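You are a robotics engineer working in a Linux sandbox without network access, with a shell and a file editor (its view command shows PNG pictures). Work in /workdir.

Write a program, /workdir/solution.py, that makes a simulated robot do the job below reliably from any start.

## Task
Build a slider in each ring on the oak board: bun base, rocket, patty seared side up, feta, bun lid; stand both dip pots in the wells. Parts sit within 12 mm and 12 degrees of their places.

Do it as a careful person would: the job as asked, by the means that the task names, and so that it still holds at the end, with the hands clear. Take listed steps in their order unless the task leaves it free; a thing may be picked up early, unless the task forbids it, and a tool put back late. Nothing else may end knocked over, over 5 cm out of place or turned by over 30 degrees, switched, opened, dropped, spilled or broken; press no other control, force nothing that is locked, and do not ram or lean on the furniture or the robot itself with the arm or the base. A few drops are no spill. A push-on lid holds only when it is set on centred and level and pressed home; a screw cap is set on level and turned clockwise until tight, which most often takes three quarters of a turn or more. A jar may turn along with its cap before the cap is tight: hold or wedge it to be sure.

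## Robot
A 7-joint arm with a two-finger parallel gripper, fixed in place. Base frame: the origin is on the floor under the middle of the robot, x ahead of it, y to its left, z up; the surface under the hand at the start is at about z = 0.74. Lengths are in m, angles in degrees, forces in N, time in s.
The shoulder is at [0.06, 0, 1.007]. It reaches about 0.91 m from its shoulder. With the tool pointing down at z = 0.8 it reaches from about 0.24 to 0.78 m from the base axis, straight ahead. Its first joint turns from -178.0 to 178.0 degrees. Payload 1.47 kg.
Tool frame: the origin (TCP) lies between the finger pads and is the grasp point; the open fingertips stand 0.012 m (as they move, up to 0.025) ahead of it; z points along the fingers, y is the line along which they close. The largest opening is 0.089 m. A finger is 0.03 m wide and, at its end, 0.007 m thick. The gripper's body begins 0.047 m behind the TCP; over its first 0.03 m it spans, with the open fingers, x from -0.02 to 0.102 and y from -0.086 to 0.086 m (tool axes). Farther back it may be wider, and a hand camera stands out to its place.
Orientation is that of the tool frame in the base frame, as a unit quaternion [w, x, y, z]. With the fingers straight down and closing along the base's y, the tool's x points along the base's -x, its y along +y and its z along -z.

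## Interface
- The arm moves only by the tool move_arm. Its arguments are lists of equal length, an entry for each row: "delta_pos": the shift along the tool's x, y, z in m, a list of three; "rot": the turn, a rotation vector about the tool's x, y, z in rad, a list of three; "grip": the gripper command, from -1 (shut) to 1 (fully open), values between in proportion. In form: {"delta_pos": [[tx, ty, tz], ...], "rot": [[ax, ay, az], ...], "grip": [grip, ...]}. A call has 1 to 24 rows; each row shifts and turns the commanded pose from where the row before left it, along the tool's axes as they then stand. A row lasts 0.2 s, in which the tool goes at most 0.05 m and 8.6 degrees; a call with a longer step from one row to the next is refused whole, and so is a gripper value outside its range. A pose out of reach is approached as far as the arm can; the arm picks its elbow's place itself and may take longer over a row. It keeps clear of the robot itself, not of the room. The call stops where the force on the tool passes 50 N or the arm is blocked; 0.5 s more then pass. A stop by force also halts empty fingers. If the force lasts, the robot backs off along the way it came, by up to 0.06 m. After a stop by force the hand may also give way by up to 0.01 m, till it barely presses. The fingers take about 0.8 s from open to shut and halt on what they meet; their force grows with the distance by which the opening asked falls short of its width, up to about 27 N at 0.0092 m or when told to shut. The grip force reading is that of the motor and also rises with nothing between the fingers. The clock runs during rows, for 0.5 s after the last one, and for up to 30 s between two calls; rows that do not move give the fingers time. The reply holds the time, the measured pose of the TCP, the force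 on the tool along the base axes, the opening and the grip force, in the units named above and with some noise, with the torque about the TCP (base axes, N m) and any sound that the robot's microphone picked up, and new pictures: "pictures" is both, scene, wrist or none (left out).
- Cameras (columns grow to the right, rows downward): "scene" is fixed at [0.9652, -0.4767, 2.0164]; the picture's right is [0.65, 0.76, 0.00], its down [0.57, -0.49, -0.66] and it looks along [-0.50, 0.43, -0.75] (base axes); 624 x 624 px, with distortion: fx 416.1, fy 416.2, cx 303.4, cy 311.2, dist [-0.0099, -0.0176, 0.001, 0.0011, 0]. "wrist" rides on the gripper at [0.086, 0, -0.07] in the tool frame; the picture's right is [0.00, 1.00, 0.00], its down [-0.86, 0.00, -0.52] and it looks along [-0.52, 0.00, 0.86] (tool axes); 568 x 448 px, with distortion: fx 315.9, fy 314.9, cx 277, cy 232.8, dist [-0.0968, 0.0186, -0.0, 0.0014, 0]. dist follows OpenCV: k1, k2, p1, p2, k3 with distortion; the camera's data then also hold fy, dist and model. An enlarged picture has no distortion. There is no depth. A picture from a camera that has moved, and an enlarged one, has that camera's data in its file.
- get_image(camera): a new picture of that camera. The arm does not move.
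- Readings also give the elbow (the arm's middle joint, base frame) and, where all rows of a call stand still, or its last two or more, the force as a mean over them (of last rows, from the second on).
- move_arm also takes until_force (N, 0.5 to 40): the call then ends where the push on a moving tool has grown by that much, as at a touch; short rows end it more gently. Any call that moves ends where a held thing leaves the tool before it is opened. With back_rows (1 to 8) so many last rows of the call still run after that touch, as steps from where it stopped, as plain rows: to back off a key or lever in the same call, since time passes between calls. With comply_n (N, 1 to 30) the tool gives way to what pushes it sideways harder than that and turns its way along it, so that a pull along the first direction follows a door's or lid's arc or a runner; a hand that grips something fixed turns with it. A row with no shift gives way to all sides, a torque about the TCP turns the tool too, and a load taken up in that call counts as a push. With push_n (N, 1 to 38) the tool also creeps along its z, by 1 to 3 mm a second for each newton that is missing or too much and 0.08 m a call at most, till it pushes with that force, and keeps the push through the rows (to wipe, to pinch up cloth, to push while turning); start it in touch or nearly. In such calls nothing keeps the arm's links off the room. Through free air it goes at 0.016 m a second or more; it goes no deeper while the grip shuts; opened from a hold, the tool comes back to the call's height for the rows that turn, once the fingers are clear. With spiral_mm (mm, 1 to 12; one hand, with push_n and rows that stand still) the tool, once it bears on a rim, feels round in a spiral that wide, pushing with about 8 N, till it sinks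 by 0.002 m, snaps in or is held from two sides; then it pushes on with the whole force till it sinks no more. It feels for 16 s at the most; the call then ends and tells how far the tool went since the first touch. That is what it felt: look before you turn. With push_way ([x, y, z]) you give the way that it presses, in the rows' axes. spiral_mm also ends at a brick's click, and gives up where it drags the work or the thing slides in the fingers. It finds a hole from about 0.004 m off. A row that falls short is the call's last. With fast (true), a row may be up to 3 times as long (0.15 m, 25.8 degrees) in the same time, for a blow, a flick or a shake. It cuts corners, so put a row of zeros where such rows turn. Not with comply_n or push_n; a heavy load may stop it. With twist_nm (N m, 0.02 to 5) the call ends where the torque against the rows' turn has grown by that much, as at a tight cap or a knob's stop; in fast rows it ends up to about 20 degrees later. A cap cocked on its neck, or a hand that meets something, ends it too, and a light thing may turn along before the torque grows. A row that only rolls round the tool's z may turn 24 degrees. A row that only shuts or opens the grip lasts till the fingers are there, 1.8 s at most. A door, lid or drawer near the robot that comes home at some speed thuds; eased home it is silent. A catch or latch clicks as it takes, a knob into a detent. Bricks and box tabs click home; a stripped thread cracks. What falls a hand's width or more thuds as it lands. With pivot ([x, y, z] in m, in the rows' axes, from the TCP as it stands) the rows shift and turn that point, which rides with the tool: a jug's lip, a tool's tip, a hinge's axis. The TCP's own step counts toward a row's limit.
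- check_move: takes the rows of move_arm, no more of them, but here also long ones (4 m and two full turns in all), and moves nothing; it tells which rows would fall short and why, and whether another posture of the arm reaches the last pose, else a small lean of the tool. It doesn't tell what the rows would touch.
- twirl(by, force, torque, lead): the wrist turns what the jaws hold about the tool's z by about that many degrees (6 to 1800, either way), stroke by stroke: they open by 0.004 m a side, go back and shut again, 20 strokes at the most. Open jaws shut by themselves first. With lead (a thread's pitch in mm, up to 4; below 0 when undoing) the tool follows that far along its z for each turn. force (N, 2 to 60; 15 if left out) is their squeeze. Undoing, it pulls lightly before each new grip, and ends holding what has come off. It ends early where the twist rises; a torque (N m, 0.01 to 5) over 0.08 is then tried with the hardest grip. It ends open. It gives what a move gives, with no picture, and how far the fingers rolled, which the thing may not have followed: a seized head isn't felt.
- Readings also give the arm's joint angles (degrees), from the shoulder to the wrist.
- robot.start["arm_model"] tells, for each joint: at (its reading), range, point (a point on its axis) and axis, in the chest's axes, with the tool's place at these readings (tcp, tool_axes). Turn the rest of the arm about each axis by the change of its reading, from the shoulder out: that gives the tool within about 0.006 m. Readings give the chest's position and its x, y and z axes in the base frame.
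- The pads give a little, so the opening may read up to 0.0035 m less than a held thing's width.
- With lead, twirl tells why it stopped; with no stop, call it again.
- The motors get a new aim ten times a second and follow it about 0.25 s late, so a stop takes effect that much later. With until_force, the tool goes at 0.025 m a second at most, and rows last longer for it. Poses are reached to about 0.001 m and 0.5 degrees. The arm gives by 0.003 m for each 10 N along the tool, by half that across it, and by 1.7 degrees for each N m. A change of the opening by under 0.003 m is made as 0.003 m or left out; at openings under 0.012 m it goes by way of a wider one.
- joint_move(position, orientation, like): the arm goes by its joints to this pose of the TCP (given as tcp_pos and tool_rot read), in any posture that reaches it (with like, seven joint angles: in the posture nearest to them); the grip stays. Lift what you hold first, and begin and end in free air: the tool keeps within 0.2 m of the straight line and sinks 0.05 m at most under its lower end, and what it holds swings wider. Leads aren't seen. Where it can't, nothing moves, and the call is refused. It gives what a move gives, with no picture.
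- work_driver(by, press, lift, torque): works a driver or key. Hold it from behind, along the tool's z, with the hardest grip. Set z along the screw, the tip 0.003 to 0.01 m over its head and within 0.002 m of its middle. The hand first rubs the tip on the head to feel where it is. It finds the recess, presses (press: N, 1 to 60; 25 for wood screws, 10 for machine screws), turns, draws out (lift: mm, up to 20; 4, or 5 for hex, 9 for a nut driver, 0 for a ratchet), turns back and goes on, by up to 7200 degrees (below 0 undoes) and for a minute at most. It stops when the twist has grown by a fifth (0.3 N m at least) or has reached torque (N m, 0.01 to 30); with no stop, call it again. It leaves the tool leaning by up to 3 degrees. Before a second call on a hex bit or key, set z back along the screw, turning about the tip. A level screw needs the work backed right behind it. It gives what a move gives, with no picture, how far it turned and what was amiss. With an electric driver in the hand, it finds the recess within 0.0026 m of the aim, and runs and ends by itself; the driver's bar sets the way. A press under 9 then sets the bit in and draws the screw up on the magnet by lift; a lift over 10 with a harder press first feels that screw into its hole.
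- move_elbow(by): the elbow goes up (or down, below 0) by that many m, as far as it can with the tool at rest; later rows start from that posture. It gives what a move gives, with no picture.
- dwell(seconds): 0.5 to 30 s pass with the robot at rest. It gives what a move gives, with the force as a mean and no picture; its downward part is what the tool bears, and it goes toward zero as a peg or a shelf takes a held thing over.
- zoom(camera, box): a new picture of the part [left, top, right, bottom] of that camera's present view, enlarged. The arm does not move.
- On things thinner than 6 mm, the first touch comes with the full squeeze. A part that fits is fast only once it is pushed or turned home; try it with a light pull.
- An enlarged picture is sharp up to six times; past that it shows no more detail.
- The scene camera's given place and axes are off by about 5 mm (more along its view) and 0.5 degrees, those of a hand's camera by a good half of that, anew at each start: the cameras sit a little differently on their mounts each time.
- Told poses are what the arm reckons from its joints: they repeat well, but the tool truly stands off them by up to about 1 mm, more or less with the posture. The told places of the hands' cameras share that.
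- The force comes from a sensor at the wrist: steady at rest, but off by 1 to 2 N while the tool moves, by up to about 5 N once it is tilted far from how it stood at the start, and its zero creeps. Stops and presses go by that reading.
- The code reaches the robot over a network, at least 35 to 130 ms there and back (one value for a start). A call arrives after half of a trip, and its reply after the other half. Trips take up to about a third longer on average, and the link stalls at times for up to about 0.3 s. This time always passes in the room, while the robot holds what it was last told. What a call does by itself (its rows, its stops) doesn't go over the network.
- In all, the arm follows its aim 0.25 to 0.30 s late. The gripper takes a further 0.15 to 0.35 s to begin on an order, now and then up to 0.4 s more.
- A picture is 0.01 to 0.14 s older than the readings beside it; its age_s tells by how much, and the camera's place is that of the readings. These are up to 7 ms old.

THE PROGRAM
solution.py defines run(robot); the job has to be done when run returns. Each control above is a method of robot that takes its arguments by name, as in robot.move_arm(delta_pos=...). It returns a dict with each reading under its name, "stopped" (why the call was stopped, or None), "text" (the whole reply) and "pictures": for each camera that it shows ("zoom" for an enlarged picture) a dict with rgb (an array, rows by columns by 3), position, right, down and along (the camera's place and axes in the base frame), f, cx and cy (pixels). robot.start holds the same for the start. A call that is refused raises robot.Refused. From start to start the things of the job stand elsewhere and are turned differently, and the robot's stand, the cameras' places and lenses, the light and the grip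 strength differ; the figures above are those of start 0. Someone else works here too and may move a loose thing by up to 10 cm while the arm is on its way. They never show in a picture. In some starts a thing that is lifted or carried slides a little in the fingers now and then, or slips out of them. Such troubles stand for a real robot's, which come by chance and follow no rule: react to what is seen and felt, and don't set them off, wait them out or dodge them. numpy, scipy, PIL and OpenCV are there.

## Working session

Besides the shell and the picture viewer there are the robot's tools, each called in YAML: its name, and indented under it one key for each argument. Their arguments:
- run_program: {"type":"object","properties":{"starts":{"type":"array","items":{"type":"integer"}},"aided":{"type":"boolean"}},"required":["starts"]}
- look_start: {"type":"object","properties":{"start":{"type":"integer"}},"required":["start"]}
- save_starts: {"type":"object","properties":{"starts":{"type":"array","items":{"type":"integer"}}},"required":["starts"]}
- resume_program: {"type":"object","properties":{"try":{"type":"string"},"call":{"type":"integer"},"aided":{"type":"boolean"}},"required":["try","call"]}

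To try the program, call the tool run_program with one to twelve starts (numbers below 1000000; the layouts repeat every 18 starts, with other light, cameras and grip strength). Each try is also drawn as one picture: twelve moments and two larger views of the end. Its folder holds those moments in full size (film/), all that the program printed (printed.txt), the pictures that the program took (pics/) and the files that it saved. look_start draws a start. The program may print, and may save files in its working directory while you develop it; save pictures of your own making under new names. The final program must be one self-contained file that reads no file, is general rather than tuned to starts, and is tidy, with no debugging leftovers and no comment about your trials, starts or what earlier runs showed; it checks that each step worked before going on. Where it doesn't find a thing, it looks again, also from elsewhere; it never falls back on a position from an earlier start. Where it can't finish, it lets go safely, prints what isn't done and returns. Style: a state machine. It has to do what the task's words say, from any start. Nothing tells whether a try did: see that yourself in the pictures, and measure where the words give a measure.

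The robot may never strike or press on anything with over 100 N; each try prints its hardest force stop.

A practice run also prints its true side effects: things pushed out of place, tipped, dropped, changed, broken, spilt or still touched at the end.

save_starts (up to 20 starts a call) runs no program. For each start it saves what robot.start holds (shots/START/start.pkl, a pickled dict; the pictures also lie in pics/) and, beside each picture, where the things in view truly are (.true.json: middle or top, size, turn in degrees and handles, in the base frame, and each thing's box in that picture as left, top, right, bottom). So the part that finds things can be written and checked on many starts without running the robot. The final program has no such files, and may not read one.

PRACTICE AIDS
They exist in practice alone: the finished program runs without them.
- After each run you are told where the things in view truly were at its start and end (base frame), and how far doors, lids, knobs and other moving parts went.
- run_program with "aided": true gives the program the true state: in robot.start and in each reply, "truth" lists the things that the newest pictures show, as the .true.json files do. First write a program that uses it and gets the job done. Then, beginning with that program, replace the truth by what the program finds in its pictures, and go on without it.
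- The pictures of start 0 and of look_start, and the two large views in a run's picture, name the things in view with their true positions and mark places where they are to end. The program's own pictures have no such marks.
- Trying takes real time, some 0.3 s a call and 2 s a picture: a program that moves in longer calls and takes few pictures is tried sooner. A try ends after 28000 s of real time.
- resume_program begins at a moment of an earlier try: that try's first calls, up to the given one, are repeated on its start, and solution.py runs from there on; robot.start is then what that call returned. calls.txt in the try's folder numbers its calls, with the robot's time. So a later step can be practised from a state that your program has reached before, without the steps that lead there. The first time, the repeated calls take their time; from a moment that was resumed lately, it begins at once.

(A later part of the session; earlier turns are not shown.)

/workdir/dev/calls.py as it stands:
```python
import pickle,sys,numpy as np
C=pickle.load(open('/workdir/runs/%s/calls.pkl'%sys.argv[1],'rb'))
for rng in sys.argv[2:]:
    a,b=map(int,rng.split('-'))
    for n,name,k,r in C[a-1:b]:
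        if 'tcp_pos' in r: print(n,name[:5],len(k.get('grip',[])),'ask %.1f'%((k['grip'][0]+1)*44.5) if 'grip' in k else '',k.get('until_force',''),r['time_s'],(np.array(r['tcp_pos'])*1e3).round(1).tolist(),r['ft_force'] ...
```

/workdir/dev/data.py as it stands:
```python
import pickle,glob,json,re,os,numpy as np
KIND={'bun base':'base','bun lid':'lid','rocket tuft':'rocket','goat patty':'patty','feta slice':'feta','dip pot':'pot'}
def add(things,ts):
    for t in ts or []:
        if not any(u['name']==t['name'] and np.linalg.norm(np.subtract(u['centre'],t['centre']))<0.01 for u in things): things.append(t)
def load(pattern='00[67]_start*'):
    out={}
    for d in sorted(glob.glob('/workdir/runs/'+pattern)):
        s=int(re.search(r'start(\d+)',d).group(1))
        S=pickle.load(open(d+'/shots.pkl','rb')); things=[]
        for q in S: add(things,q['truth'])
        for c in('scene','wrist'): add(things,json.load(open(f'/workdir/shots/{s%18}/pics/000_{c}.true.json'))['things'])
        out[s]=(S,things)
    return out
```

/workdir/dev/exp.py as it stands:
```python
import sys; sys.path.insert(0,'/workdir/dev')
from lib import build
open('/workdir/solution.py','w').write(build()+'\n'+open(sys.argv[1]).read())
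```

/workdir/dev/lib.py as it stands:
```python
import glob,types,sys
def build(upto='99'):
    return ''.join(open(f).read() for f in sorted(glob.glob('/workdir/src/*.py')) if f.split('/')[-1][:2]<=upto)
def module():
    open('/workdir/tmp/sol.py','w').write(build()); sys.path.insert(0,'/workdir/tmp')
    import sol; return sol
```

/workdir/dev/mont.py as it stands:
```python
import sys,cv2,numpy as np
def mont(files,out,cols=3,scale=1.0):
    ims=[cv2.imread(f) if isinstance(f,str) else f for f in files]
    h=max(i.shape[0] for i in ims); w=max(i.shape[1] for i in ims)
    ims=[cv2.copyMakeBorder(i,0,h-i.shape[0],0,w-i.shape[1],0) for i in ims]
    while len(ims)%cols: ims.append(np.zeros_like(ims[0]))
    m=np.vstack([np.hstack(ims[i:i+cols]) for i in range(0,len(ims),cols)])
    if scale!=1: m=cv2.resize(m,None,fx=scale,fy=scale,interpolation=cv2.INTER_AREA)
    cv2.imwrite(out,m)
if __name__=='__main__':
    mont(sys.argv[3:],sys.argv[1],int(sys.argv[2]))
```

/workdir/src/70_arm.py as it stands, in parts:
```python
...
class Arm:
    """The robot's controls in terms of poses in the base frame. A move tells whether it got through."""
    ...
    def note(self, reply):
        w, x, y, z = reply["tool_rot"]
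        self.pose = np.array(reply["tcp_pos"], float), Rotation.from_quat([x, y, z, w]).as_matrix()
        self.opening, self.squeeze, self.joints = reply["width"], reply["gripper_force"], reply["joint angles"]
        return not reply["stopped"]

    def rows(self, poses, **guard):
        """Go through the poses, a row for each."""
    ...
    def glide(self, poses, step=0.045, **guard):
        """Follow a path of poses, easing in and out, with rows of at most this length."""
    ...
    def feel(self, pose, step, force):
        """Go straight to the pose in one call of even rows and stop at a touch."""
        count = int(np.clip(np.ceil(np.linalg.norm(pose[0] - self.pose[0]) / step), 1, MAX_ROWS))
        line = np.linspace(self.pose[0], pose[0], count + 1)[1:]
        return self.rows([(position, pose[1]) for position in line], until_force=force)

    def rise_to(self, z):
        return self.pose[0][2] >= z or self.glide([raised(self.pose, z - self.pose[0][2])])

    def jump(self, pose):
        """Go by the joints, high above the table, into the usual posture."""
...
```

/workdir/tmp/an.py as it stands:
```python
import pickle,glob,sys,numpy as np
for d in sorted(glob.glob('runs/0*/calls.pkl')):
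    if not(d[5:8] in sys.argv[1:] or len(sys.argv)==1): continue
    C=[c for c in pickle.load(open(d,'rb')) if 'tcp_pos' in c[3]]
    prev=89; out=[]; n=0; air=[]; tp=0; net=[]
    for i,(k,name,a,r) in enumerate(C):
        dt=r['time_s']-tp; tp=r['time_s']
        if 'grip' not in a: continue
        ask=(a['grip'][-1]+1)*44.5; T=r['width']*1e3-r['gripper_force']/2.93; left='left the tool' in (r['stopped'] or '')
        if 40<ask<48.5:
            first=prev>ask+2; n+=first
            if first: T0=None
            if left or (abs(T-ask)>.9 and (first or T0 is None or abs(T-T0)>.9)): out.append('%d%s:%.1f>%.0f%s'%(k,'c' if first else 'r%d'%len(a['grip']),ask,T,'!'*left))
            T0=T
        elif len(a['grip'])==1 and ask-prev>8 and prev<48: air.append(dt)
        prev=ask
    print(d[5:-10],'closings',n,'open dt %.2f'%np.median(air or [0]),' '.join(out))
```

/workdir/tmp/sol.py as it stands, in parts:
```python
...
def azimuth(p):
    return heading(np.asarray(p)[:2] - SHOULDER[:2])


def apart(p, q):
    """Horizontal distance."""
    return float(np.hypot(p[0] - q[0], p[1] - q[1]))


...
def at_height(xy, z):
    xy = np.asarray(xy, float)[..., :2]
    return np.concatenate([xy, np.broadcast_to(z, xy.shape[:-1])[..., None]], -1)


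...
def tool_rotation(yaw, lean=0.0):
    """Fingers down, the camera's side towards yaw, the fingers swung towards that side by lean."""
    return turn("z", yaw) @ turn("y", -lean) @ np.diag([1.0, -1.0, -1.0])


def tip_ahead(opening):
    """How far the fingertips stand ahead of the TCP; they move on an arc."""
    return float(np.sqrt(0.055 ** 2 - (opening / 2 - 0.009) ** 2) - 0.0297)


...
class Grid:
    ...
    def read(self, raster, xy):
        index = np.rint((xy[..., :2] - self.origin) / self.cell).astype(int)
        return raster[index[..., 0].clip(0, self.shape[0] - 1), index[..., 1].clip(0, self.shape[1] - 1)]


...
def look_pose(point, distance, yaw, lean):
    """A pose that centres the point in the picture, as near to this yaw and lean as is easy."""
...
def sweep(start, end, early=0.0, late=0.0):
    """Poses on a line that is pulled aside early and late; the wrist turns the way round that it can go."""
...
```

View /workdir/runs/028_start36/film.png

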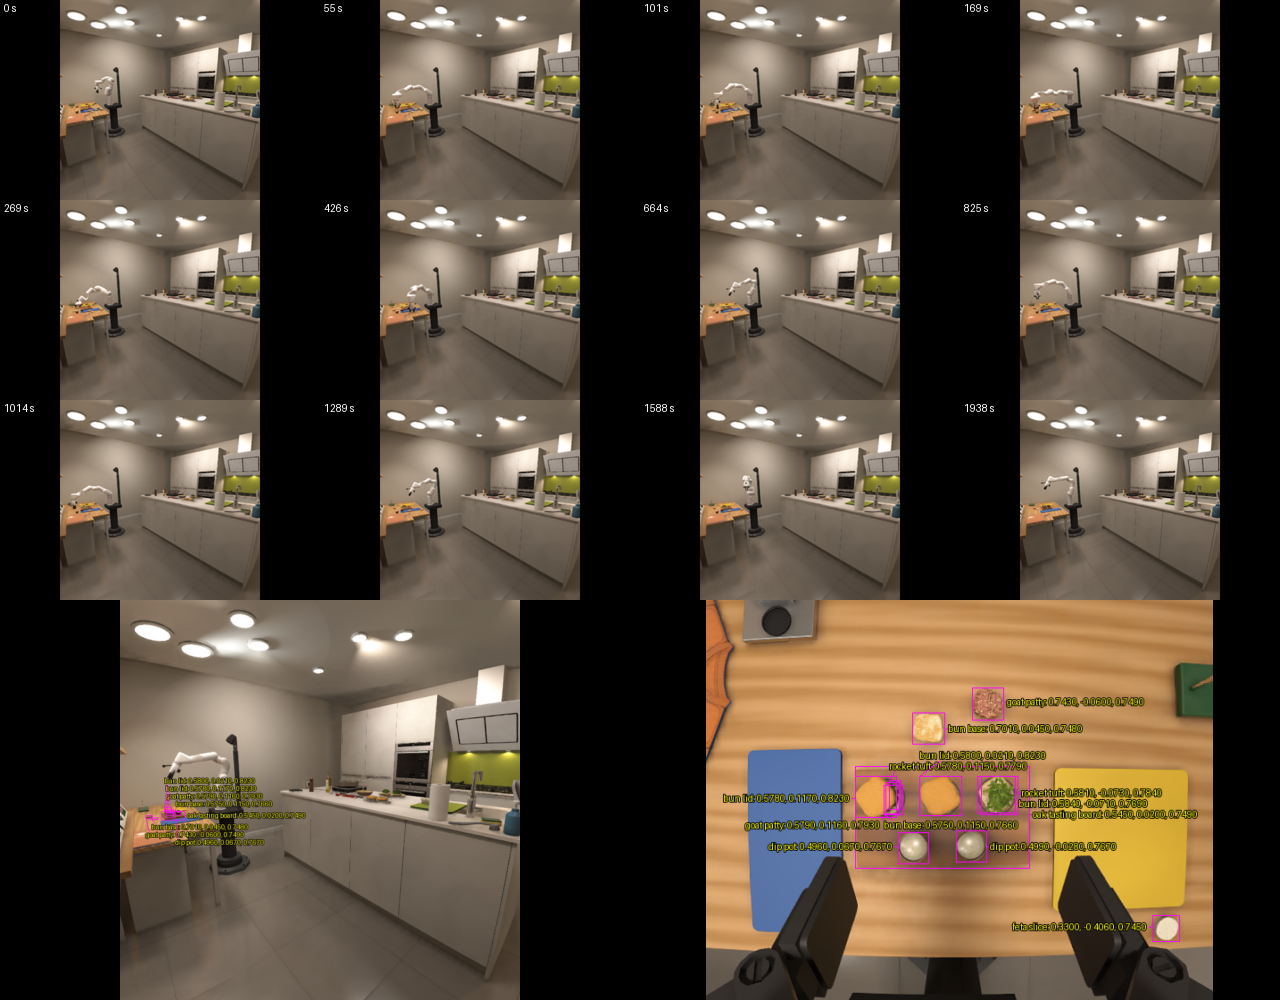

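```bash
cd /workdir; python3 dev/calls.py 028_start36 80-93 135-153 | cut -c1-150; python3 tmp/an.py 028
```

```text
80 move_ 6 ask 74.0 3.5 453.0 [467.3, -214.8, 771.1] [0.2, -0.1, -0.4] w 0.0742 0.0  
81 move_ 1 ask 74.0  453.7 [467.0, -214.5, 771.7] [0.2, -0.2, -0.4] w 0.0742 0.0  
82 move_ 1 ask 46.5  455.7 [466.7, -214.4, 772.0] [0.2, -0.3, 0.1] w 0.0472 12.5  
83 dwell 0   456.8 [466.7, -214.6, 772.4] [0.3, -0.4, -0.4] w 0.0464 0.2  
84 dwell 0   457.8 [466.8, -214.6, 772.4] [0.3, -0.3, -0.4] w 0.0468 0.8  
85 dwell 0   458.9 [466.8, -214.6, 772.4] [0.2, -0.2, -0.3] w 0.0468 0.6  
86 move_ 1 ask 53.5  460.0 [466.8, -214.6, 772.4] [0.3, -0.3, -0.4] w 0.0536 0.0  
87 move_ 1 ask 45.5  461.0 [466.8, -214.6, 772.8] [0.1, -0.2, 0.3] w 0.0454 6.6  
88 dwell 0   462.1 [466.5, -214.3, 772.0] [0.2, -0.2, -0.3] w 0.0461 1.3  
89 dwell 0   463.1 [466.5, -214.3, 772.0] [0.1, -0.2, -0.1] w 0.0461 1.1  
90 dwell 0   464.1 [466.5, -214.3, 772.0] [0.4, -0.2, -0.3] w 0.0461 1.4  
91 move_ 4 ask 45.5  464.8 [466.7, -214.5, 775.1] [0.0, -0.3, -0.3] w 0.0461 0.6 stopped in row 1: the held thing left the too 
92 dwell 0   465.8 [466.7, -214.5, 775.0] [0.0, -0.3, -0.2] w 0.0461 0.9  
93 dwell 0   466.9 [466.7, -214.5, 775.1] [0.0, -0.3, -0.3] w 0.0461 1.0  
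135 move_ 6 ask 74.0 3.5 538.6 [469.8, -215.7, 770.9] [0.4, -0.2, -0.2] w 0.0734 0.0  
136 move_ 1 ask 74.0  539.3 [468.9, -216.6, 771.8] [0.3, -0.2, -0.2] w 0.0734 0.0  
137 move_ 1 ask 46.5  541.1 [469.0, -216.5, 771.8] [0.3, -0.3, -0.2] w 0.0464 0.0  
138 dwell 0   542.1 [469.0, -216.5, 771.8] [0.3, -0.1, -0.4] w 0.0464 0.0  
139 dwell 0   543.2 [469.0, -216.5, 771.8] [0.3, -0.2, -0.1] w 0.0464 0.0  
140 move_ 1 ask 53.5  544.4 [469.0, -216.5, 771.8] [0.3, -0.2, -0.2] w 0.0536 0.1  
141 move_ 1 ask 45.5  545.5 [469.0, -216.5, 771.8] [0.3, -0.2, -0.2] w 0.0461 0.5  
142 dwell 0   546.6 [469.0, -216.5, 771.8] [0.3, -0.1, -0.2] w 0.0461 0.7  
143 dwell 0   547.6 [469.0, -216.5, 771.8] [0.4, -0.2, 0.0] w 0.0461 0.6  
144 move_ 1 ask 52.5  548.8 [469.0, -216.5, 771.8] [0.4, -0.2, -0.2] w 0.0529 0.1  
145 move_ 1 ask 44.5  550.0 [469.0, -216.5, 772.3] [0.1, 0.1, 0.8] w 0.0436 18.3  
146 dwell 0   551.0 [468.9, -216.5, 771.4] [0.2, -0.1, 0.0] w 0.0446 1.5  
147 dwell 0   552.0 [468.9, -216.5, 771.4] [0.4, 0.1, -0.1] w 0.0446 1.1  
148 dwell 0   553.1 [468.9, -216.5, 771.4] [0.3, 0.0, -0.1] w 0.0446 1.1  
149 move_ 1 ask 51.5  554.3 [468.9, -216.5, 771.4] [0.4, 0.0, -0.3] w 0.0515 0.0  
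150 move_ 1 ask 43.5  555.6 [469.0, -216.5, 771.6] [0.2, 0.0, 0.1] w 0.0443 1.1  
151 dwell 0   556.7 [469.0, -216.5, 771.6] [0.4, 0.0, 0.2] w 0.0443 1.7  
152 dwell 0   557.7 [469.0, -216.5, 771.6] [0.2, 0.0, 0.1] w 0.0443 1.7  
153 move_ 4 ask 43.5  559.1 [468.7, -216.0, 783.8] [0.4, 0.1, -0.7] w 0.0443 1.2  
028_start36 closings 36 open dt 1.20 34c:47.5>49 64c:47.5>57 82c:46.5>43 87c:45.5>43 91r4:45.5>46! 145c:44.5>37 545c:45.0>49! 684r24:46.0>46! 857c:42.1>41
```

```bash
cd /workdir; ls runs/013_start36 runs/028_start36 | head -30; tail -3 runs/013_start36/printed.txt; python3 - <<'EOF'
import pickle,numpy as np
C=pickle.load(open('runs/028_start36/calls.pkl','rb'))
for n,name,k,r in C:
    if 'tcp_pos' in r and (np.linalg.norm(r['ft_force'])>2.5 or r['gripper_force']>6): print(n,name,'ask %.1f'%((k['grip'][0]+1)*44.5) if 'grip' in k else '',np.round(r['tcp_pos'],3),r['ft_force'],r['width'],r['gripper_force'])
EOF
grep -n -i "rocket\|broken\|dent" runs/028_start36/calls.txt | head; head -5 runs/028_start36/calls.txt
```

```text
runs/013_start36:
calls.txt
film
film.png
pics
printed.txt
s1.png
s2.png
s3.png
shots.pkl
solution.py

runs/028_start36:
calls.pkl
calls.txt
film
film.png
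log.txt
pics
printed.txt
shots.pkl
solution.py
False [ 0.7 -0.   0.8]
flipped base ([0.701, 0.045, 0.748], 180, 97.0) w 0.068 0.1 [ 14.  47.  -9.  70. -13.  72. -63.]
above base ([0.701, 0.045, 0.748], 180, 97.0) w 0.068 0.0 [  0.  14.  -0. 114.   0.  27.   0.]
82 move_arm ask 46.5 [ 0.467 -0.214  0.772] [0.2, -0.3, 0.1] 0.0472 12.5
87 move_arm ask 45.5 [ 0.467 -0.215  0.773] [0.1, -0.2, 0.3] 0.0454 6.6
145 move_arm ask 44.5 [ 0.469 -0.216  0.772] [0.1, 0.1, 0.8] 0.0436 18.3
165 move_arm ask 46.5 [ 0.383 -0.184  0.772] [-0.2, 0.2, 2.5] 0.0479 3.7
378 dwell  [ 0.741 -0.054  0.764] [0.3, -0.3, -0.1] 0.0464 6.6
382 dwell  [ 0.741 -0.054  0.764] [0.0, -0.7, 0.4] 0.0407 11.2
857 move_arm ask 42.1 [ 0.614 -0.408  0.772] [-0.2, 0.3, -0.5] 0.0432 6.8
905 move_arm ask 45.0 [0.639 0.284 0.789] [-0.5, 0.5, -0.2] 0.0479 7.6
906 dwell  [0.639 0.284 0.789] [-0.4, 0.5, -0.2] 0.0479 7.5
907 dwell  [0.639 0.284 0.789] [-0.4, 0.4, -0.3] 0.0479 8.0
908 move_arm ask 45.0 [0.639 0.284 0.801] [-0.6, 0.2, -1.2] 0.0479 7.3
909 move_arm ask 45.0 [ 0.498 -0.026  0.818] [-0.3, 0.4, -1.2] 0.0479 8.3
910 move_arm ask 45.0 [ 0.498 -0.028  0.818] [-0.4, 0.3, -1.2] 0.0479 7.5
912 move_arm ask 45.0 [ 0.498 -0.028  0.805] [-0.6, 0.2, -0.7] 0.0479 7.3
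913 move_arm ask 45.0 [ 0.498 -0.028  0.79 ] [-0.7, 0.2, 0.1] 0.0479 8.3
922 move_arm ask 45.0 [0.716 0.339 0.782] [-0.4, 0.0, -0.1] 0.0479 7.6
923 dwell  [0.716 0.339 0.782] [-0.5, 0.2, -0.1] 0.0479 7.4
924 dwell  [0.716 0.339 0.782] [-0.5, 0.2, -0.1] 0.0479 8.6
925 move_arm ask 45.0 [0.716 0.34  0.794] [-0.5, 0.4, -1.4] 0.0479 7.7
926 move_arm ask 45.0 [0.492 0.069 0.817] [-0.5, 0.4, -1.1] 0.0479 8.1
928 move_arm ask 45.0 [0.493 0.068 0.805] [-0.6, 0.2, -0.9] 0.0479 8.0
929 move_arm ask 45.0 [0.492 0.069 0.792] [-0.3, 0.5, 0.0] 0.0479 8.3
1 3.1 s joint_move
2 4.9 s move_arm
3 7.3 s move_arm
4 8.7 s move_arm
5 10.2 s move_arm
```

```bash
cd /workdir; cat > tmp/e13.py <<'EOF'
def run(robot):
    a=Arm(robot); g=lambda w:2*w/89-1; Z=[0,0,0]; out=[]; T=[0]
    def f(r):
        dt=r['time_s']-T[0]; T[0]=r['time_s']
        return (r['width']*1e3,r['gripper_force'],bool(r['stopped']),dt)
    def mv(w):
        r=robot.move_arm(delta_pos=[Z],rot=[Z],grip=[g(w)]); a.note(r); return f(r)
    dw=lambda:f(robot.dwell(seconds=.5))
    ts=[]
    for p in ((.5,.35),(.55,-.38)):
        a.jump(look_pose(np.array([*p,.74]),.45,azimuth(p),31)); ts+=[t for t in robot.get_image(camera='wrist')['truth'] if all(apart(t['centre'],q['centre'])>.01 for q in ts)]
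    def goto(t):
        a.ask=.07; a.rise_to(.9); a.jump(look_pose(np.array(t['centre']),.3,azimuth(t['centre']),31))
        t=min([q for q in robot.get_image(camera='wrist')['truth'] if q['name']==t['name']],key=lambda q:apart(q['centre'],t['centre']))
        c=np.array(t['centre']); z=c[2]-t['size'][2]/2+(.018 if t['name'][0]=='d' else .002)+tip_ahead(.045); R=tool_rotation(azimuth(c))
        a.glide(sweep(a.pose,(at_height(c,.87),R))); a.glide([(at_height(c,z+.03),R)]); a.feel((at_height(c,z),R),.004,3.5)
    for name,near,asks in (('feta',(.552,-.497),(43,41.5,40,38)),('dip',(.4,.3),(49,47.5,45)),('rocket',(.497,-.295),(46.5,44.5,43))):
        goto(min([t for t in ts if t['name'].startswith(name) and t['tilt']<2],key=lambda t:apart(t['centre'],near)))
        for w in asks:
            o=[]
            for i in range(14):
                mv(70); rs=[mv(w),dw()]; Ts=[r[0]-r[1]/2.93 for r in rs]
                o.append('%.0f'%rs[1][1]+('(%.0f,%.0f)'%tuple(Ts) if max(abs(x-w) for x in Ts)>1.3 else '')+('[%.1fs]'%rs[0][3] if rs[0][3]>1.65 else '')+'!'*any(r[2] for r in rs))
            mv(70); out.append('%s %.1f w%.1f: '%(name,w,rs[1][0])+' '.join(o))
    open('out.txt','w').write('\n'.join(out)+'\n')
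    a.ask=.07; a.rise_to(.9)
EOF
python3 dev/exp.py tmp/e13.py
```

```text
(no output)
```

run_program:
  starts: [40]
  aided: true

```text
start 40: the program crashed; ended at 235 s after 181 calls; force stops 0; side effects: none; picture: runs/029_start40/film.png
truly, at the start (base frame, m): oak tasting board middle [0.597, -0.09, 0.749], turned -90.0 degrees; bun base middle [0.507, 0.224, 0.756], turned -178.0 degrees; bun base middle [0.415, 0.35, 0.748], turned 87.0 degrees; bun base middle [0.59, 0.234, 0.756], turned -176.0 degrees; rocket tuft middle [0.497, -0.295, 0.753], turned 127.0 degrees; rocket tuft middle [0.388, -0.3, 0.745], turned 118.0 degrees; rocket tuft middle [0.759, -0.349, 0.745], turned 25.0 degrees; goat patty middle [0.392, -0.398, 0.749], turned -160.0 degrees; goat patty middle [0.541, -0.378, 0.757], turned 116.0 degrees; goat patty middle [0.67, -0.314, 0.757], turned -41.0 degrees; feta slice middle [0.427, -0.475, 0.753], turned -24.0 degrees; feta slice middle [0.552, -0.497, 0.753], turned -103.0 degrees; feta slice middle [0.638, -0.497, 0.753], turned -56.0 degrees; bun lid middle [0.369, 0.151, 0.757], turned -39.0 degrees; bun lid middle [0.504, 0.147, 0.759], turned -143.0 degrees; bun lid middle [0.59, 0.347, 0.751], turned 103.0 degrees
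truly, at the end (base frame, m): oak tasting board middle [0.597, -0.09, 0.749], turned -90.0 degrees; bun base middle [0.507, 0.224, 0.756], turned -178.0 degrees; bun base middle [0.415, 0.35, 0.748], turned 87.0 degrees; bun base middle [0.59, 0.234, 0.756], turned -176.0 degrees; rocket tuft middle [0.497, -0.295, 0.753], turned 127.0 degrees; rocket tuft middle [0.388, -0.3, 0.745], turned 118.0 degrees; rocket tuft middle [0.759, -0.349, 0.745], turned 25.0 degrees; goat patty middle [0.392, -0.398, 0.749], turned -160.0 degrees; goat patty middle [0.541, -0.378, 0.757], turned 116.0 degrees; goat patty middle [0.67, -0.314, 0.757], turned -41.0 degrees; feta slice middle [0.427, -0.475, 0.753], turned -24.0 degrees; feta slice middle [0.535, -0.436, 0.753], turned -115.0 degrees; feta slice middle [0.638, -0.497, 0.753], turned -56.0 degrees; bun lid middle [0.369, 0.151, 0.757], turned -39.0 degrees; bun lid middle [0.504, 0.147, 0.759], turned -143.0 degrees; bun lid middle [0.59, 0.347, 0.751], turned 103.0 degrees
Traceback (most recent call last):
  File "solution.py", line 1569, in run
    goto(min([t for t in ts if t['name'].startswith(name) and t['tilt']<2],key=lambda t:apart(t['centre'],near)))
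         ~~~^^^^^^^^^^^^^^^^^^^^^^^^^^^^^^^^^^^^^^^^^^^^^^^^^^^^^^^^^^^^^^^^^^^^^^^^^^^^^^^^^^^^^^^^^^^^^^^^^^^^
ValueError: min() iterable argument is empty
```

```bash
cd /workdir; cat runs/029_start40/out.txt
```

```text
cat: runs/029_start40/out.txt: No such file or directory
```

```bash
cd /workdir; grep "APPROACH dip" runs/027_start40/log.txt; python3 - <<'EOF'
import re
s=open('/workdir/tmp/e13.py').read()
L=open('/workdir/runs/027_start40/log.txt').read()
ps=[[float(x)/1e3 for x in m.split()] for m in re.findall(r'APPROACH dip pot at \[(.*?)\]',L)]
p=min(ps,key=lambda p:(p[0]-.06)**2+p[1]**2)
s=s.replace("goto(min([t for t in ts if t['name'].startswith(name) and t['tilt']<2],key=lambda t:apart(t['centre'],near)))","goto(dict(name=name,centre=(*near,.75)))")
s=s.replace("if q['name']==t['name']","if q['name'].startswith(t['name'])").replace("('dip',(.4,.3)","('dip',(%.3f,%.3f)"%tuple(p[:2])).replace("(.552,-.497)","(.427,-.475)")
s=s.replace("np.array(t['centre']),.3,","np.array(t['centre']),.2,")
s=s.replace("a.feel((at_height(c,z),R),.004,3.5)\n","a.feel((at_height(c,z),R),.004,3.5)\n        if not again: goto(t,1)\n").replace("def goto(t):","def goto(t,again=0):")
open('/workdir/tmp/e13.py','w').write(s)
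EOF
python3 dev/exp.py tmp/e13.py
```

```text
414 746s CHOOSE>APPROACH dip pot at [729.3 165.9 746.1] -> None
428 772s CHOOSE>APPROACH dip pot at [661.2 154.4 747.7] -> well 2
445 805s CHOOSE>APPROACH dip pot at [675.2 255.6 747.7] -> well 1
```

run_program:
  starts: [40]
  aided: true

```text
start 40: the program crashed; ended at 264 s after 190 calls; force stops 0; side effects: none; picture: runs/030_start40/film.png
truly, at the start (base frame, m): oak tasting board middle [0.597, -0.09, 0.749], turned -90.0 degrees; bun base middle [0.507, 0.224, 0.756], turned -178.0 degrees; bun base middle [0.415, 0.35, 0.748], turned 87.0 degrees; bun base middle [0.59, 0.234, 0.756], turned -176.0 degrees; rocket tuft middle [0.497, -0.295, 0.753], turned 127.0 degrees; rocket tuft middle [0.388, -0.3, 0.745], turned 118.0 degrees; rocket tuft middle [0.759, -0.349, 0.745], turned 25.0 degrees; goat patty middle [0.392, -0.398, 0.749], turned -160.0 degrees; goat patty middle [0.541, -0.378, 0.757], turned 116.0 degrees; goat patty middle [0.67, -0.314, 0.757], turned -41.0 degrees; feta slice middle [0.427, -0.475, 0.753], turned -24.0 degrees; feta slice middle [0.552, -0.497, 0.753], turned -103.0 degrees; feta slice middle [0.638, -0.497, 0.753], turned -56.0 degrees; bun lid middle [0.369, 0.151, 0.757], turned -39.0 degrees; bun lid middle [0.504, 0.147, 0.759], turned -143.0 degrees; bun lid middle [0.59, 0.347, 0.751], turned 103.0 degrees
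truly, at the end (base frame, m): oak tasting board middle [0.597, -0.09, 0.749], turned -90.0 degrees; bun base middle [0.507, 0.224, 0.756], turned -178.0 degrees; bun base middle [0.415, 0.35, 0.748], turned 87.0 degrees; bun base middle [0.59, 0.234, 0.756], turned -176.0 degrees; rocket tuft middle [0.497, -0.295, 0.753], turned 127.0 degrees; rocket tuft middle [0.388, -0.3, 0.745], turned 118.0 degrees; rocket tuft middle [0.759, -0.349, 0.745], turned 25.0 degrees; goat patty middle [0.392, -0.398, 0.749], turned -160.0 degrees; goat patty middle [0.541, -0.378, 0.757], turned 116.0 degrees; goat patty middle [0.67, -0.314, 0.757], turned -41.0 degrees; feta slice middle [0.426, -0.475, 0.753], turned -25.0 degrees; feta slice middle [0.552, -0.497, 0.753], turned -103.0 degrees; feta slice middle [0.638, -0.497, 0.753], turned -56.0 degrees; bun lid middle [0.369, 0.151, 0.757], turned -39.0 degrees; bun lid middle [0.504, 0.147, 0.759], turned -143.0 degrees; bun lid middle [0.59, 0.347, 0.751], turned 103.0 degrees
Traceback (most recent call last):
  File "solution.py", line 1570, in run
    goto(dict(name=name,centre=(*near,.75)))
    ~~~~^^^^^^^^^^^^^^^^^^^^^^^^^^^^^^^^^^^^
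  File "solution.py", line 1565, in goto
    t=min([q for q in robot.get_image(camera='wrist')['truth'] if q['name'].startswith(t['name'])],key=lambda q:apart(q['centre'],t['centre']))
ValueError: min() iterable argument is empty
```

```bash
cd /workdir; cat runs/030_start40/out.txt
```

```text
cat: runs/030_start40/out.txt: No such file or directory
```

```bash
cd /workdir; sed -i "s/('dip',([0-9.]*,[0-9.]*)/('dip',(.675,.256)/; s/^\(            mv(70); out.append.*\)$/\1; open('out.txt','w').write('\\\\n'.join(out))/" tmp/e13.py; grep -n "dip'\|out.append" tmp/e13.py; python3 dev/exp.py tmp/e13.py
```

```text
18:    for name,near,asks in (('feta',(.427,-.475),(43,41.5,40,38)),('dip',(.675,.256),(49,47.5,45)),('rocket',(.497,-.295),(46.5,44.5,43))):
25:            mv(70); out.append('%s %.1f w%.1f: '%(name,w,rs[1][0])+' '.join(o)); open('out.txt','w').write('\n'.join(out))
```

run_program:
  starts: [40]
  aided: true

```text
start 40: the program crashed; ended at 265 s after 190 calls; force stops 0; side effects: none; picture: runs/031_start40/film.png
truly, at the start (base frame, m): oak tasting board middle [0.597, -0.09, 0.749], turned -90.0 degrees; bun base middle [0.507, 0.224, 0.756], turned -178.0 degrees; bun base middle [0.415, 0.35, 0.748], turned 87.0 degrees; bun base middle [0.59, 0.234, 0.756], turned -176.0 degrees; rocket tuft middle [0.497, -0.295, 0.753], turned 127.0 degrees; rocket tuft middle [0.388, -0.3, 0.745], turned 118.0 degrees; rocket tuft middle [0.759, -0.349, 0.745], turned 25.0 degrees; goat patty middle [0.392, -0.398, 0.749], turned -160.0 degrees; goat patty middle [0.541, -0.378, 0.757], turned 116.0 degrees; goat patty middle [0.67, -0.314, 0.757], turned -41.0 degrees; feta slice middle [0.427, -0.475, 0.753], turned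 -24.0 degrees; feta slice middle [0.552, -0.497, 0.753], turned -103.0 degrees; feta slice middle [0.638, -0.497, 0.753], turned -56.0 degrees; bun lid middle [0.369, 0.151, 0.757], turned -39.0 degrees; bun lid middle [0.504, 0.147, 0.759], turned -143.0 degrees; bun lid middle [0.59, 0.347, 0.751], turned 103.0 degrees
truly, at the end (base frame, m): oak tasting board middle [0.597, -0.09, 0.749], turned -90.0 degrees; bun base middle [0.507, 0.224, 0.756], turned -178.0 degrees; bun base middle [0.415, 0.35, 0.748], turned 87.0 degrees; bun base middle [0.59, 0.234, 0.756], turned -176.0 degrees; rocket tuft middle [0.497, -0.295, 0.753], turned 127.0 degrees; rocket tuft middle [0.388, -0.3, 0.745], turned 118.0 degrees; rocket tuft middle [0.759, -0.349, 0.745], turned 25.0 degrees; goat patty middle [0.392, -0.398, 0.749], turned -160.0 degrees; goat patty middle [0.541, -0.378, 0.757], turned 116.0 degrees; goat patty middle [0.67, -0.314, 0.757], turned -41.0 degrees; feta slice middle [0.427, -0.476, 0.753], turned -25.0 degrees; feta slice middle [0.552, -0.497, 0.753], turned -103.0 degrees; feta slice middle [0.638, -0.497, 0.753], turned -56.0 degrees; bun lid middle [0.369, 0.151, 0.757], turned -39.0 degrees; bun lid middle [0.504, 0.147, 0.759], turned -143.0 degrees; bun lid middle [0.59, 0.347, 0.751], turned 103.0 degrees
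Traceback (most recent call last):
  File "solution.py", line 1570, in run
    goto(dict(name=name,centre=(*near,.75)))
    ~~~~^^^^^^^^^^^^^^^^^^^^^^^^^^^^^^^^^^^^
  File "solution.py", line 1565, in goto
    t=min([q for q in robot.get_image(camera='wrist')['truth'] if q['name'].startswith(t['name'])],key=lambda q:apart(q['centre'],t['centre']))
ValueError: min() iterable argument is empty
```

```bash
cd /workdir; cat runs/031_start40/out.txt
```

```text
feta 43.0 w44.0: 2 3 3 3 3 3 3 3 3 3 3 3 3 2
feta 41.5 w43.5: 7 6 6 6 5 8[2.0s] 6 5 6 8[2.1s] 6 5 8[1.9s] 6
feta 40.0 w43.5: 13 13[2.0s] 13[2.0s] 13[1.9s] 13[1.9s] 13[1.9s] 14[1.9s] 13[1.9s] 13[2.0s] 13[2.0s] 13[1.9s] 13[2.3s] 13[1.9s] 13[1.9s]
feta 38.0 w43.3: 17[1.9s] 17[2.1s] 17[2.1s] 18[2.0s] 17[2.2s] 17[2.2s] 16[2.2s] 17[2.1s] 16[2.2s] 17[2.3s] 17[2.0s] 17[2.1s] 17[2.2s] 17[2.2s]
```

```bash
cd /workdir; cat > tmp/e14.py <<'EOF'
def run(robot):
    a=Arm(robot); g=lambda w:2*w/89-1; Z=[0,0,0]; T=[0]
    def f(r):
        dt=r['time_s']-T[0]; T[0]=r['time_s']
        return (r['width']*1e3,r['gripper_force'],bool(r['stopped']),dt)
    def mv(w):
        r=robot.move_arm(delta_pos=[Z],rot=[Z],grip=[g(w)]); a.note(r); return f(r)
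    dw=lambda:f(robot.dwell(seconds=.5))
    def goto(t,again=0):
        a.ask=.07; a.rise_to(.9); a.jump(look_pose(np.array(t['centre']),.2,azimuth(t['centre']),31))
        t=min([q for q in robot.get_image(camera='wrist')['truth'] if q['name'].startswith(t['name'])],key=lambda q:apart(q['centre'],t['centre']))
        c=np.array(t['centre']); z=c[2]-t['size'][2]/2+.002+tip_ahead(.045); R=tool_rotation(azimuth(c))
        a.glide(sweep(a.pose,(at_height(c,.87),R))); a.glide([(at_height(c,z+.03),R)]); a.feel((at_height(c,z),R),.004,3.5)
        return (c,z) if again else goto(t,1)
    M={'A':[46.5],'B':[51.5,47.5],'C':[43.5],'D':[50.5,48.6],'E':[48],'F':[50,46.5]}; out={k:[] for k in M}; rng=np.random.default_rng(2)
    for i in range(18):
        if i%3==0: c,z=goto(dict(name='rocket',centre=(.497,-.295,.75) if i==0 else c))
        for k in rng.permutation(list(M)):
            a.ask=.066; a.rows([a.pose,(at_height(c,z),tool_rotation(azimuth(c)+rng.uniform(-40,40)))])
            rs=[mv(w) for w in M[k]]+[dw()]; ws=M[k]+M[k][-1:]; Ts=[r[0]-r[1]/2.93-w for r,w in zip(rs,ws)]
            out[k].append('%.1f'%rs[-1][1]+('(%s)'%','.join('%.0f'%x for x in Ts) if max(map(abs,Ts))>1.6 else '')+'!'*any(r[2] for r in rs))
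        open('out.txt','w').write('\n'.join('%s | '%M[k]+' '.join(v) for k,v in out.items())+'\n')
    a.ask=.07; a.rise_to(.9)
EOF
python3 dev/exp.py tmp/e14.py
```

```text
(no output)
```

run_program:
  starts: [40]
  aided: true

```text
start 40: the program ran to its end; ended at 672 s after 450 calls; force stops 0; side effects: none; picture: runs/032_start40/film.png
truly, at the start (base frame, m): oak tasting board middle [0.597, -0.09, 0.749], turned -90.0 degrees; bun base middle [0.507, 0.224, 0.756], turned -178.0 degrees; bun base middle [0.415, 0.35, 0.748], turned 87.0 degrees; bun base middle [0.59, 0.234, 0.756], turned -176.0 degrees; rocket tuft middle [0.497, -0.295, 0.753], turned 127.0 degrees; rocket tuft middle [0.388, -0.3, 0.745], turned 118.0 degrees; rocket tuft middle [0.759, -0.349, 0.745], turned 25.0 degrees; goat patty middle [0.392, -0.398, 0.749], turned -160.0 degrees; goat patty middle [0.541, -0.378, 0.757], turned 116.0 degrees; goat patty middle [0.67, -0.314, 0.757], turned -41.0 degrees; feta slice middle [0.427, -0.475, 0.753], turned -24.0 degrees; feta slice middle [0.552, -0.497, 0.753], turned -103.0 degrees; feta slice middle [0.638, -0.497, 0.753], turned -56.0 degrees; bun lid middle [0.369, 0.151, 0.757], turned -39.0 degrees; bun lid middle [0.504, 0.147, 0.759], turned -143.0 degrees; bun lid middle [0.59, 0.347, 0.751], turned 103.0 degrees
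truly, at the end (base frame, m): oak tasting board middle [0.597, -0.09, 0.749], turned -90.0 degrees; bun base middle [0.507, 0.224, 0.756], turned -178.0 degrees; bun base middle [0.415, 0.35, 0.748], turned 87.0 degrees; bun base middle [0.59, 0.234, 0.756], turned -176.0 degrees; rocket tuft middle [0.494, -0.301, 0.753], turned 128.0 degrees; rocket tuft middle [0.388, -0.3, 0.745], turned 118.0 degrees; rocket tuft middle [0.759, -0.349, 0.745], turned 25.0 degrees; goat patty middle [0.392, -0.398, 0.749], turned -160.0 degrees; goat patty middle [0.541, -0.378, 0.757], turned 116.0 degrees; goat patty middle [0.67, -0.314, 0.757], turned -41.0 degrees; feta slice middle [0.427, -0.475, 0.753], turned -24.0 degrees; feta slice middle [0.552, -0.497, 0.753], turned -103.0 degrees; feta slice middle [0.638, -0.497, 0.753], turned -56.0 degrees; bun lid middle [0.369, 0.151, 0.757], turned -39.0 degrees; bun lid middle [0.504, 0.147, 0.759], turned -143.0 degrees; bun lid middle [0.59, 0.347, 0.751], turned 103.0 degrees
```

```bash
cd /workdir; cat runs/032_start40/out.txt
```

```text
[46.5] | 0.7(2,0)! 0.0! 1.0(4,0)! 0.4 1.6 1.2 1.9(3,0)! 2.0 1.7(3,0)! 0.5 0.1 0.0 0.0 0.8 2.0 0.7 1.6 0.5
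[51.5, 47.5] | 0.4 0.3 0.0 0.1 0.2 0.6 0.0 0.0 0.1 0.5 0.3 0.1 0.1 0.1 0.1 0.0 0.2 0.0
[43.5] | 6.6 6.5 6.3 6.8 5.3 4.8 3.1 5.8 5.9 4.9 3.4 3.5 5.9 4.0 5.5 5.4 6.2 0.1
[50.5, 48.6] | 0.1 0.1 0.1 0.0 0.0 0.1 0.8 0.5 0.1 0.0 0.0 0.2 0.1 0.1 0.1 0.0 0.1 0.1
[48] | 0.9 0.1 0.7 0.1 0.0 0.1 0.4 0.1 0.1 0.0 0.0 0.0 0.1 0.1 0.1 0.1 0.0 0.1
[50, 46.5] | 1.0 0.7 1.1 1.3 0.5 0.0 0.8(-0,-2,0) 0.2 0.8(-0,-8,0) 0.3 0.2 2.9 3.8 0.1 2.7 1.2 0.1 0.1
```

```bash
cd /workdir; cat dev/perc.py; cat tmp/t2.py
```

```text
import sys,time; sys.path.insert(0,'/workdir/dev')
from data import *; from lib import module; import cv2
from mont import mont
m=module(); np.set_printoptions(precision=1,suppress=True,linewidth=200)
PAL=np.array([[110,140,170],[70,100,150],[200,90,30],[0,220,230],[200,255,200],[0,110,255],[0,170,0],[0,0,160],[255,255,255],[110,110,110],[200,0,200],[120,120,0],[160,120,255],[0,200,255],[0,0,0]],'u1')
def lab(v):
    im=PAL[v.labels]; im[v.clear<.5]//=3; return im
def views(S,mount):
    V=[m.View(q['pic'],(q['p'],q['R']),q['width'],mount) for q in S]
    w=m.wood_shade(V[:5])
    for v in V: m.label_colours(v,w)
    return V
K={'base':m.BASE,'lid':m.LID,'rocket':m.ROCKET,'patty':m.PATTY,'feta':m.FETA,'pot':m.POT}
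import pickle
def shots(run): return pickle.load(open('/workdir/runs/%s/shots.pkl'%run,'rb'))
def mk(S,i,mount=None,wood=None):
    q=S[i]; v=m.View(q['pic'],(q['p'],q['R']),q['width'],q['mount'] if mount is None else mount)
    m.label_colours(v,q['wood'] if q['wood'] is not None else S[-1]['wood']); return v
def brd(q): return m.Slab(*q['board'])
def seats(board,counts):
    ss=[m.Seat(f"ring {n}", ring, m.LAYERS) for n, ring in enumerate(m.RINGS, 1)]+[m.Seat(f"well {n}", well, (m.POT,), m.WELL_DEPTH) for n, well in enumerate(m.WELLS, 1)]
    for s,c in zip(ss,counts): s.parts=[s.pose(board,i) for i in range(c)]
    return ss
def bgr(v): return np.ascontiguousarray(v.rgb[...,::-1])
def show(ps): return [(p.kind.name,(p.foot*1e3).round(1).tolist(),round(p.tilt())) for p in ps]
import sys; sys.path.insert(0,'/workdir/dev')
from perc import *
NK={'bun base':m.BASE,'bun lid':m.LID,'rocket tuft':m.ROCKET,'goat patty':m.PATTY,'feta slice':m.FETA,'dip pot':m.POT}
of=m.fit_silhouette
def fs(v,p,a,b):
    r=of(v,p,a,b); print('    sil',p.kind.name,len(v),(p.foot*1e3).round(),'->',(r[0].centre()*1e3).round(),'tilt %.0f fit %.2f'%(r[0].tilt(),r[1]),'plain' if not b else ''); return r
m.fit_silhouette=fs
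for run,a,b in (('010_start37',319,338),('010_start43',394,410),('014_start36',0,26)):
    S=shots(run); I=[i for i,q in enumerate(S) if a<=q['n']<=b]; q=S[-1] if run[2]=='4' else S[I[-1]]
    V=[mk(S,i,q['mount']) for i in I]; B=brd(q); t0=time.time()
    tb=m.Table(V,B,seats(B,[len(x) for x in q['seats']]))
    print(run,'%.1fs'%(time.time()-t0),len(tb.loose),[(p.kind.name,(p.centre()*1e3).round().tolist(),round(p.tilt()),round(m.heading(p.axes[:,2]))) for p in tb.loose if p.tumbled])
```

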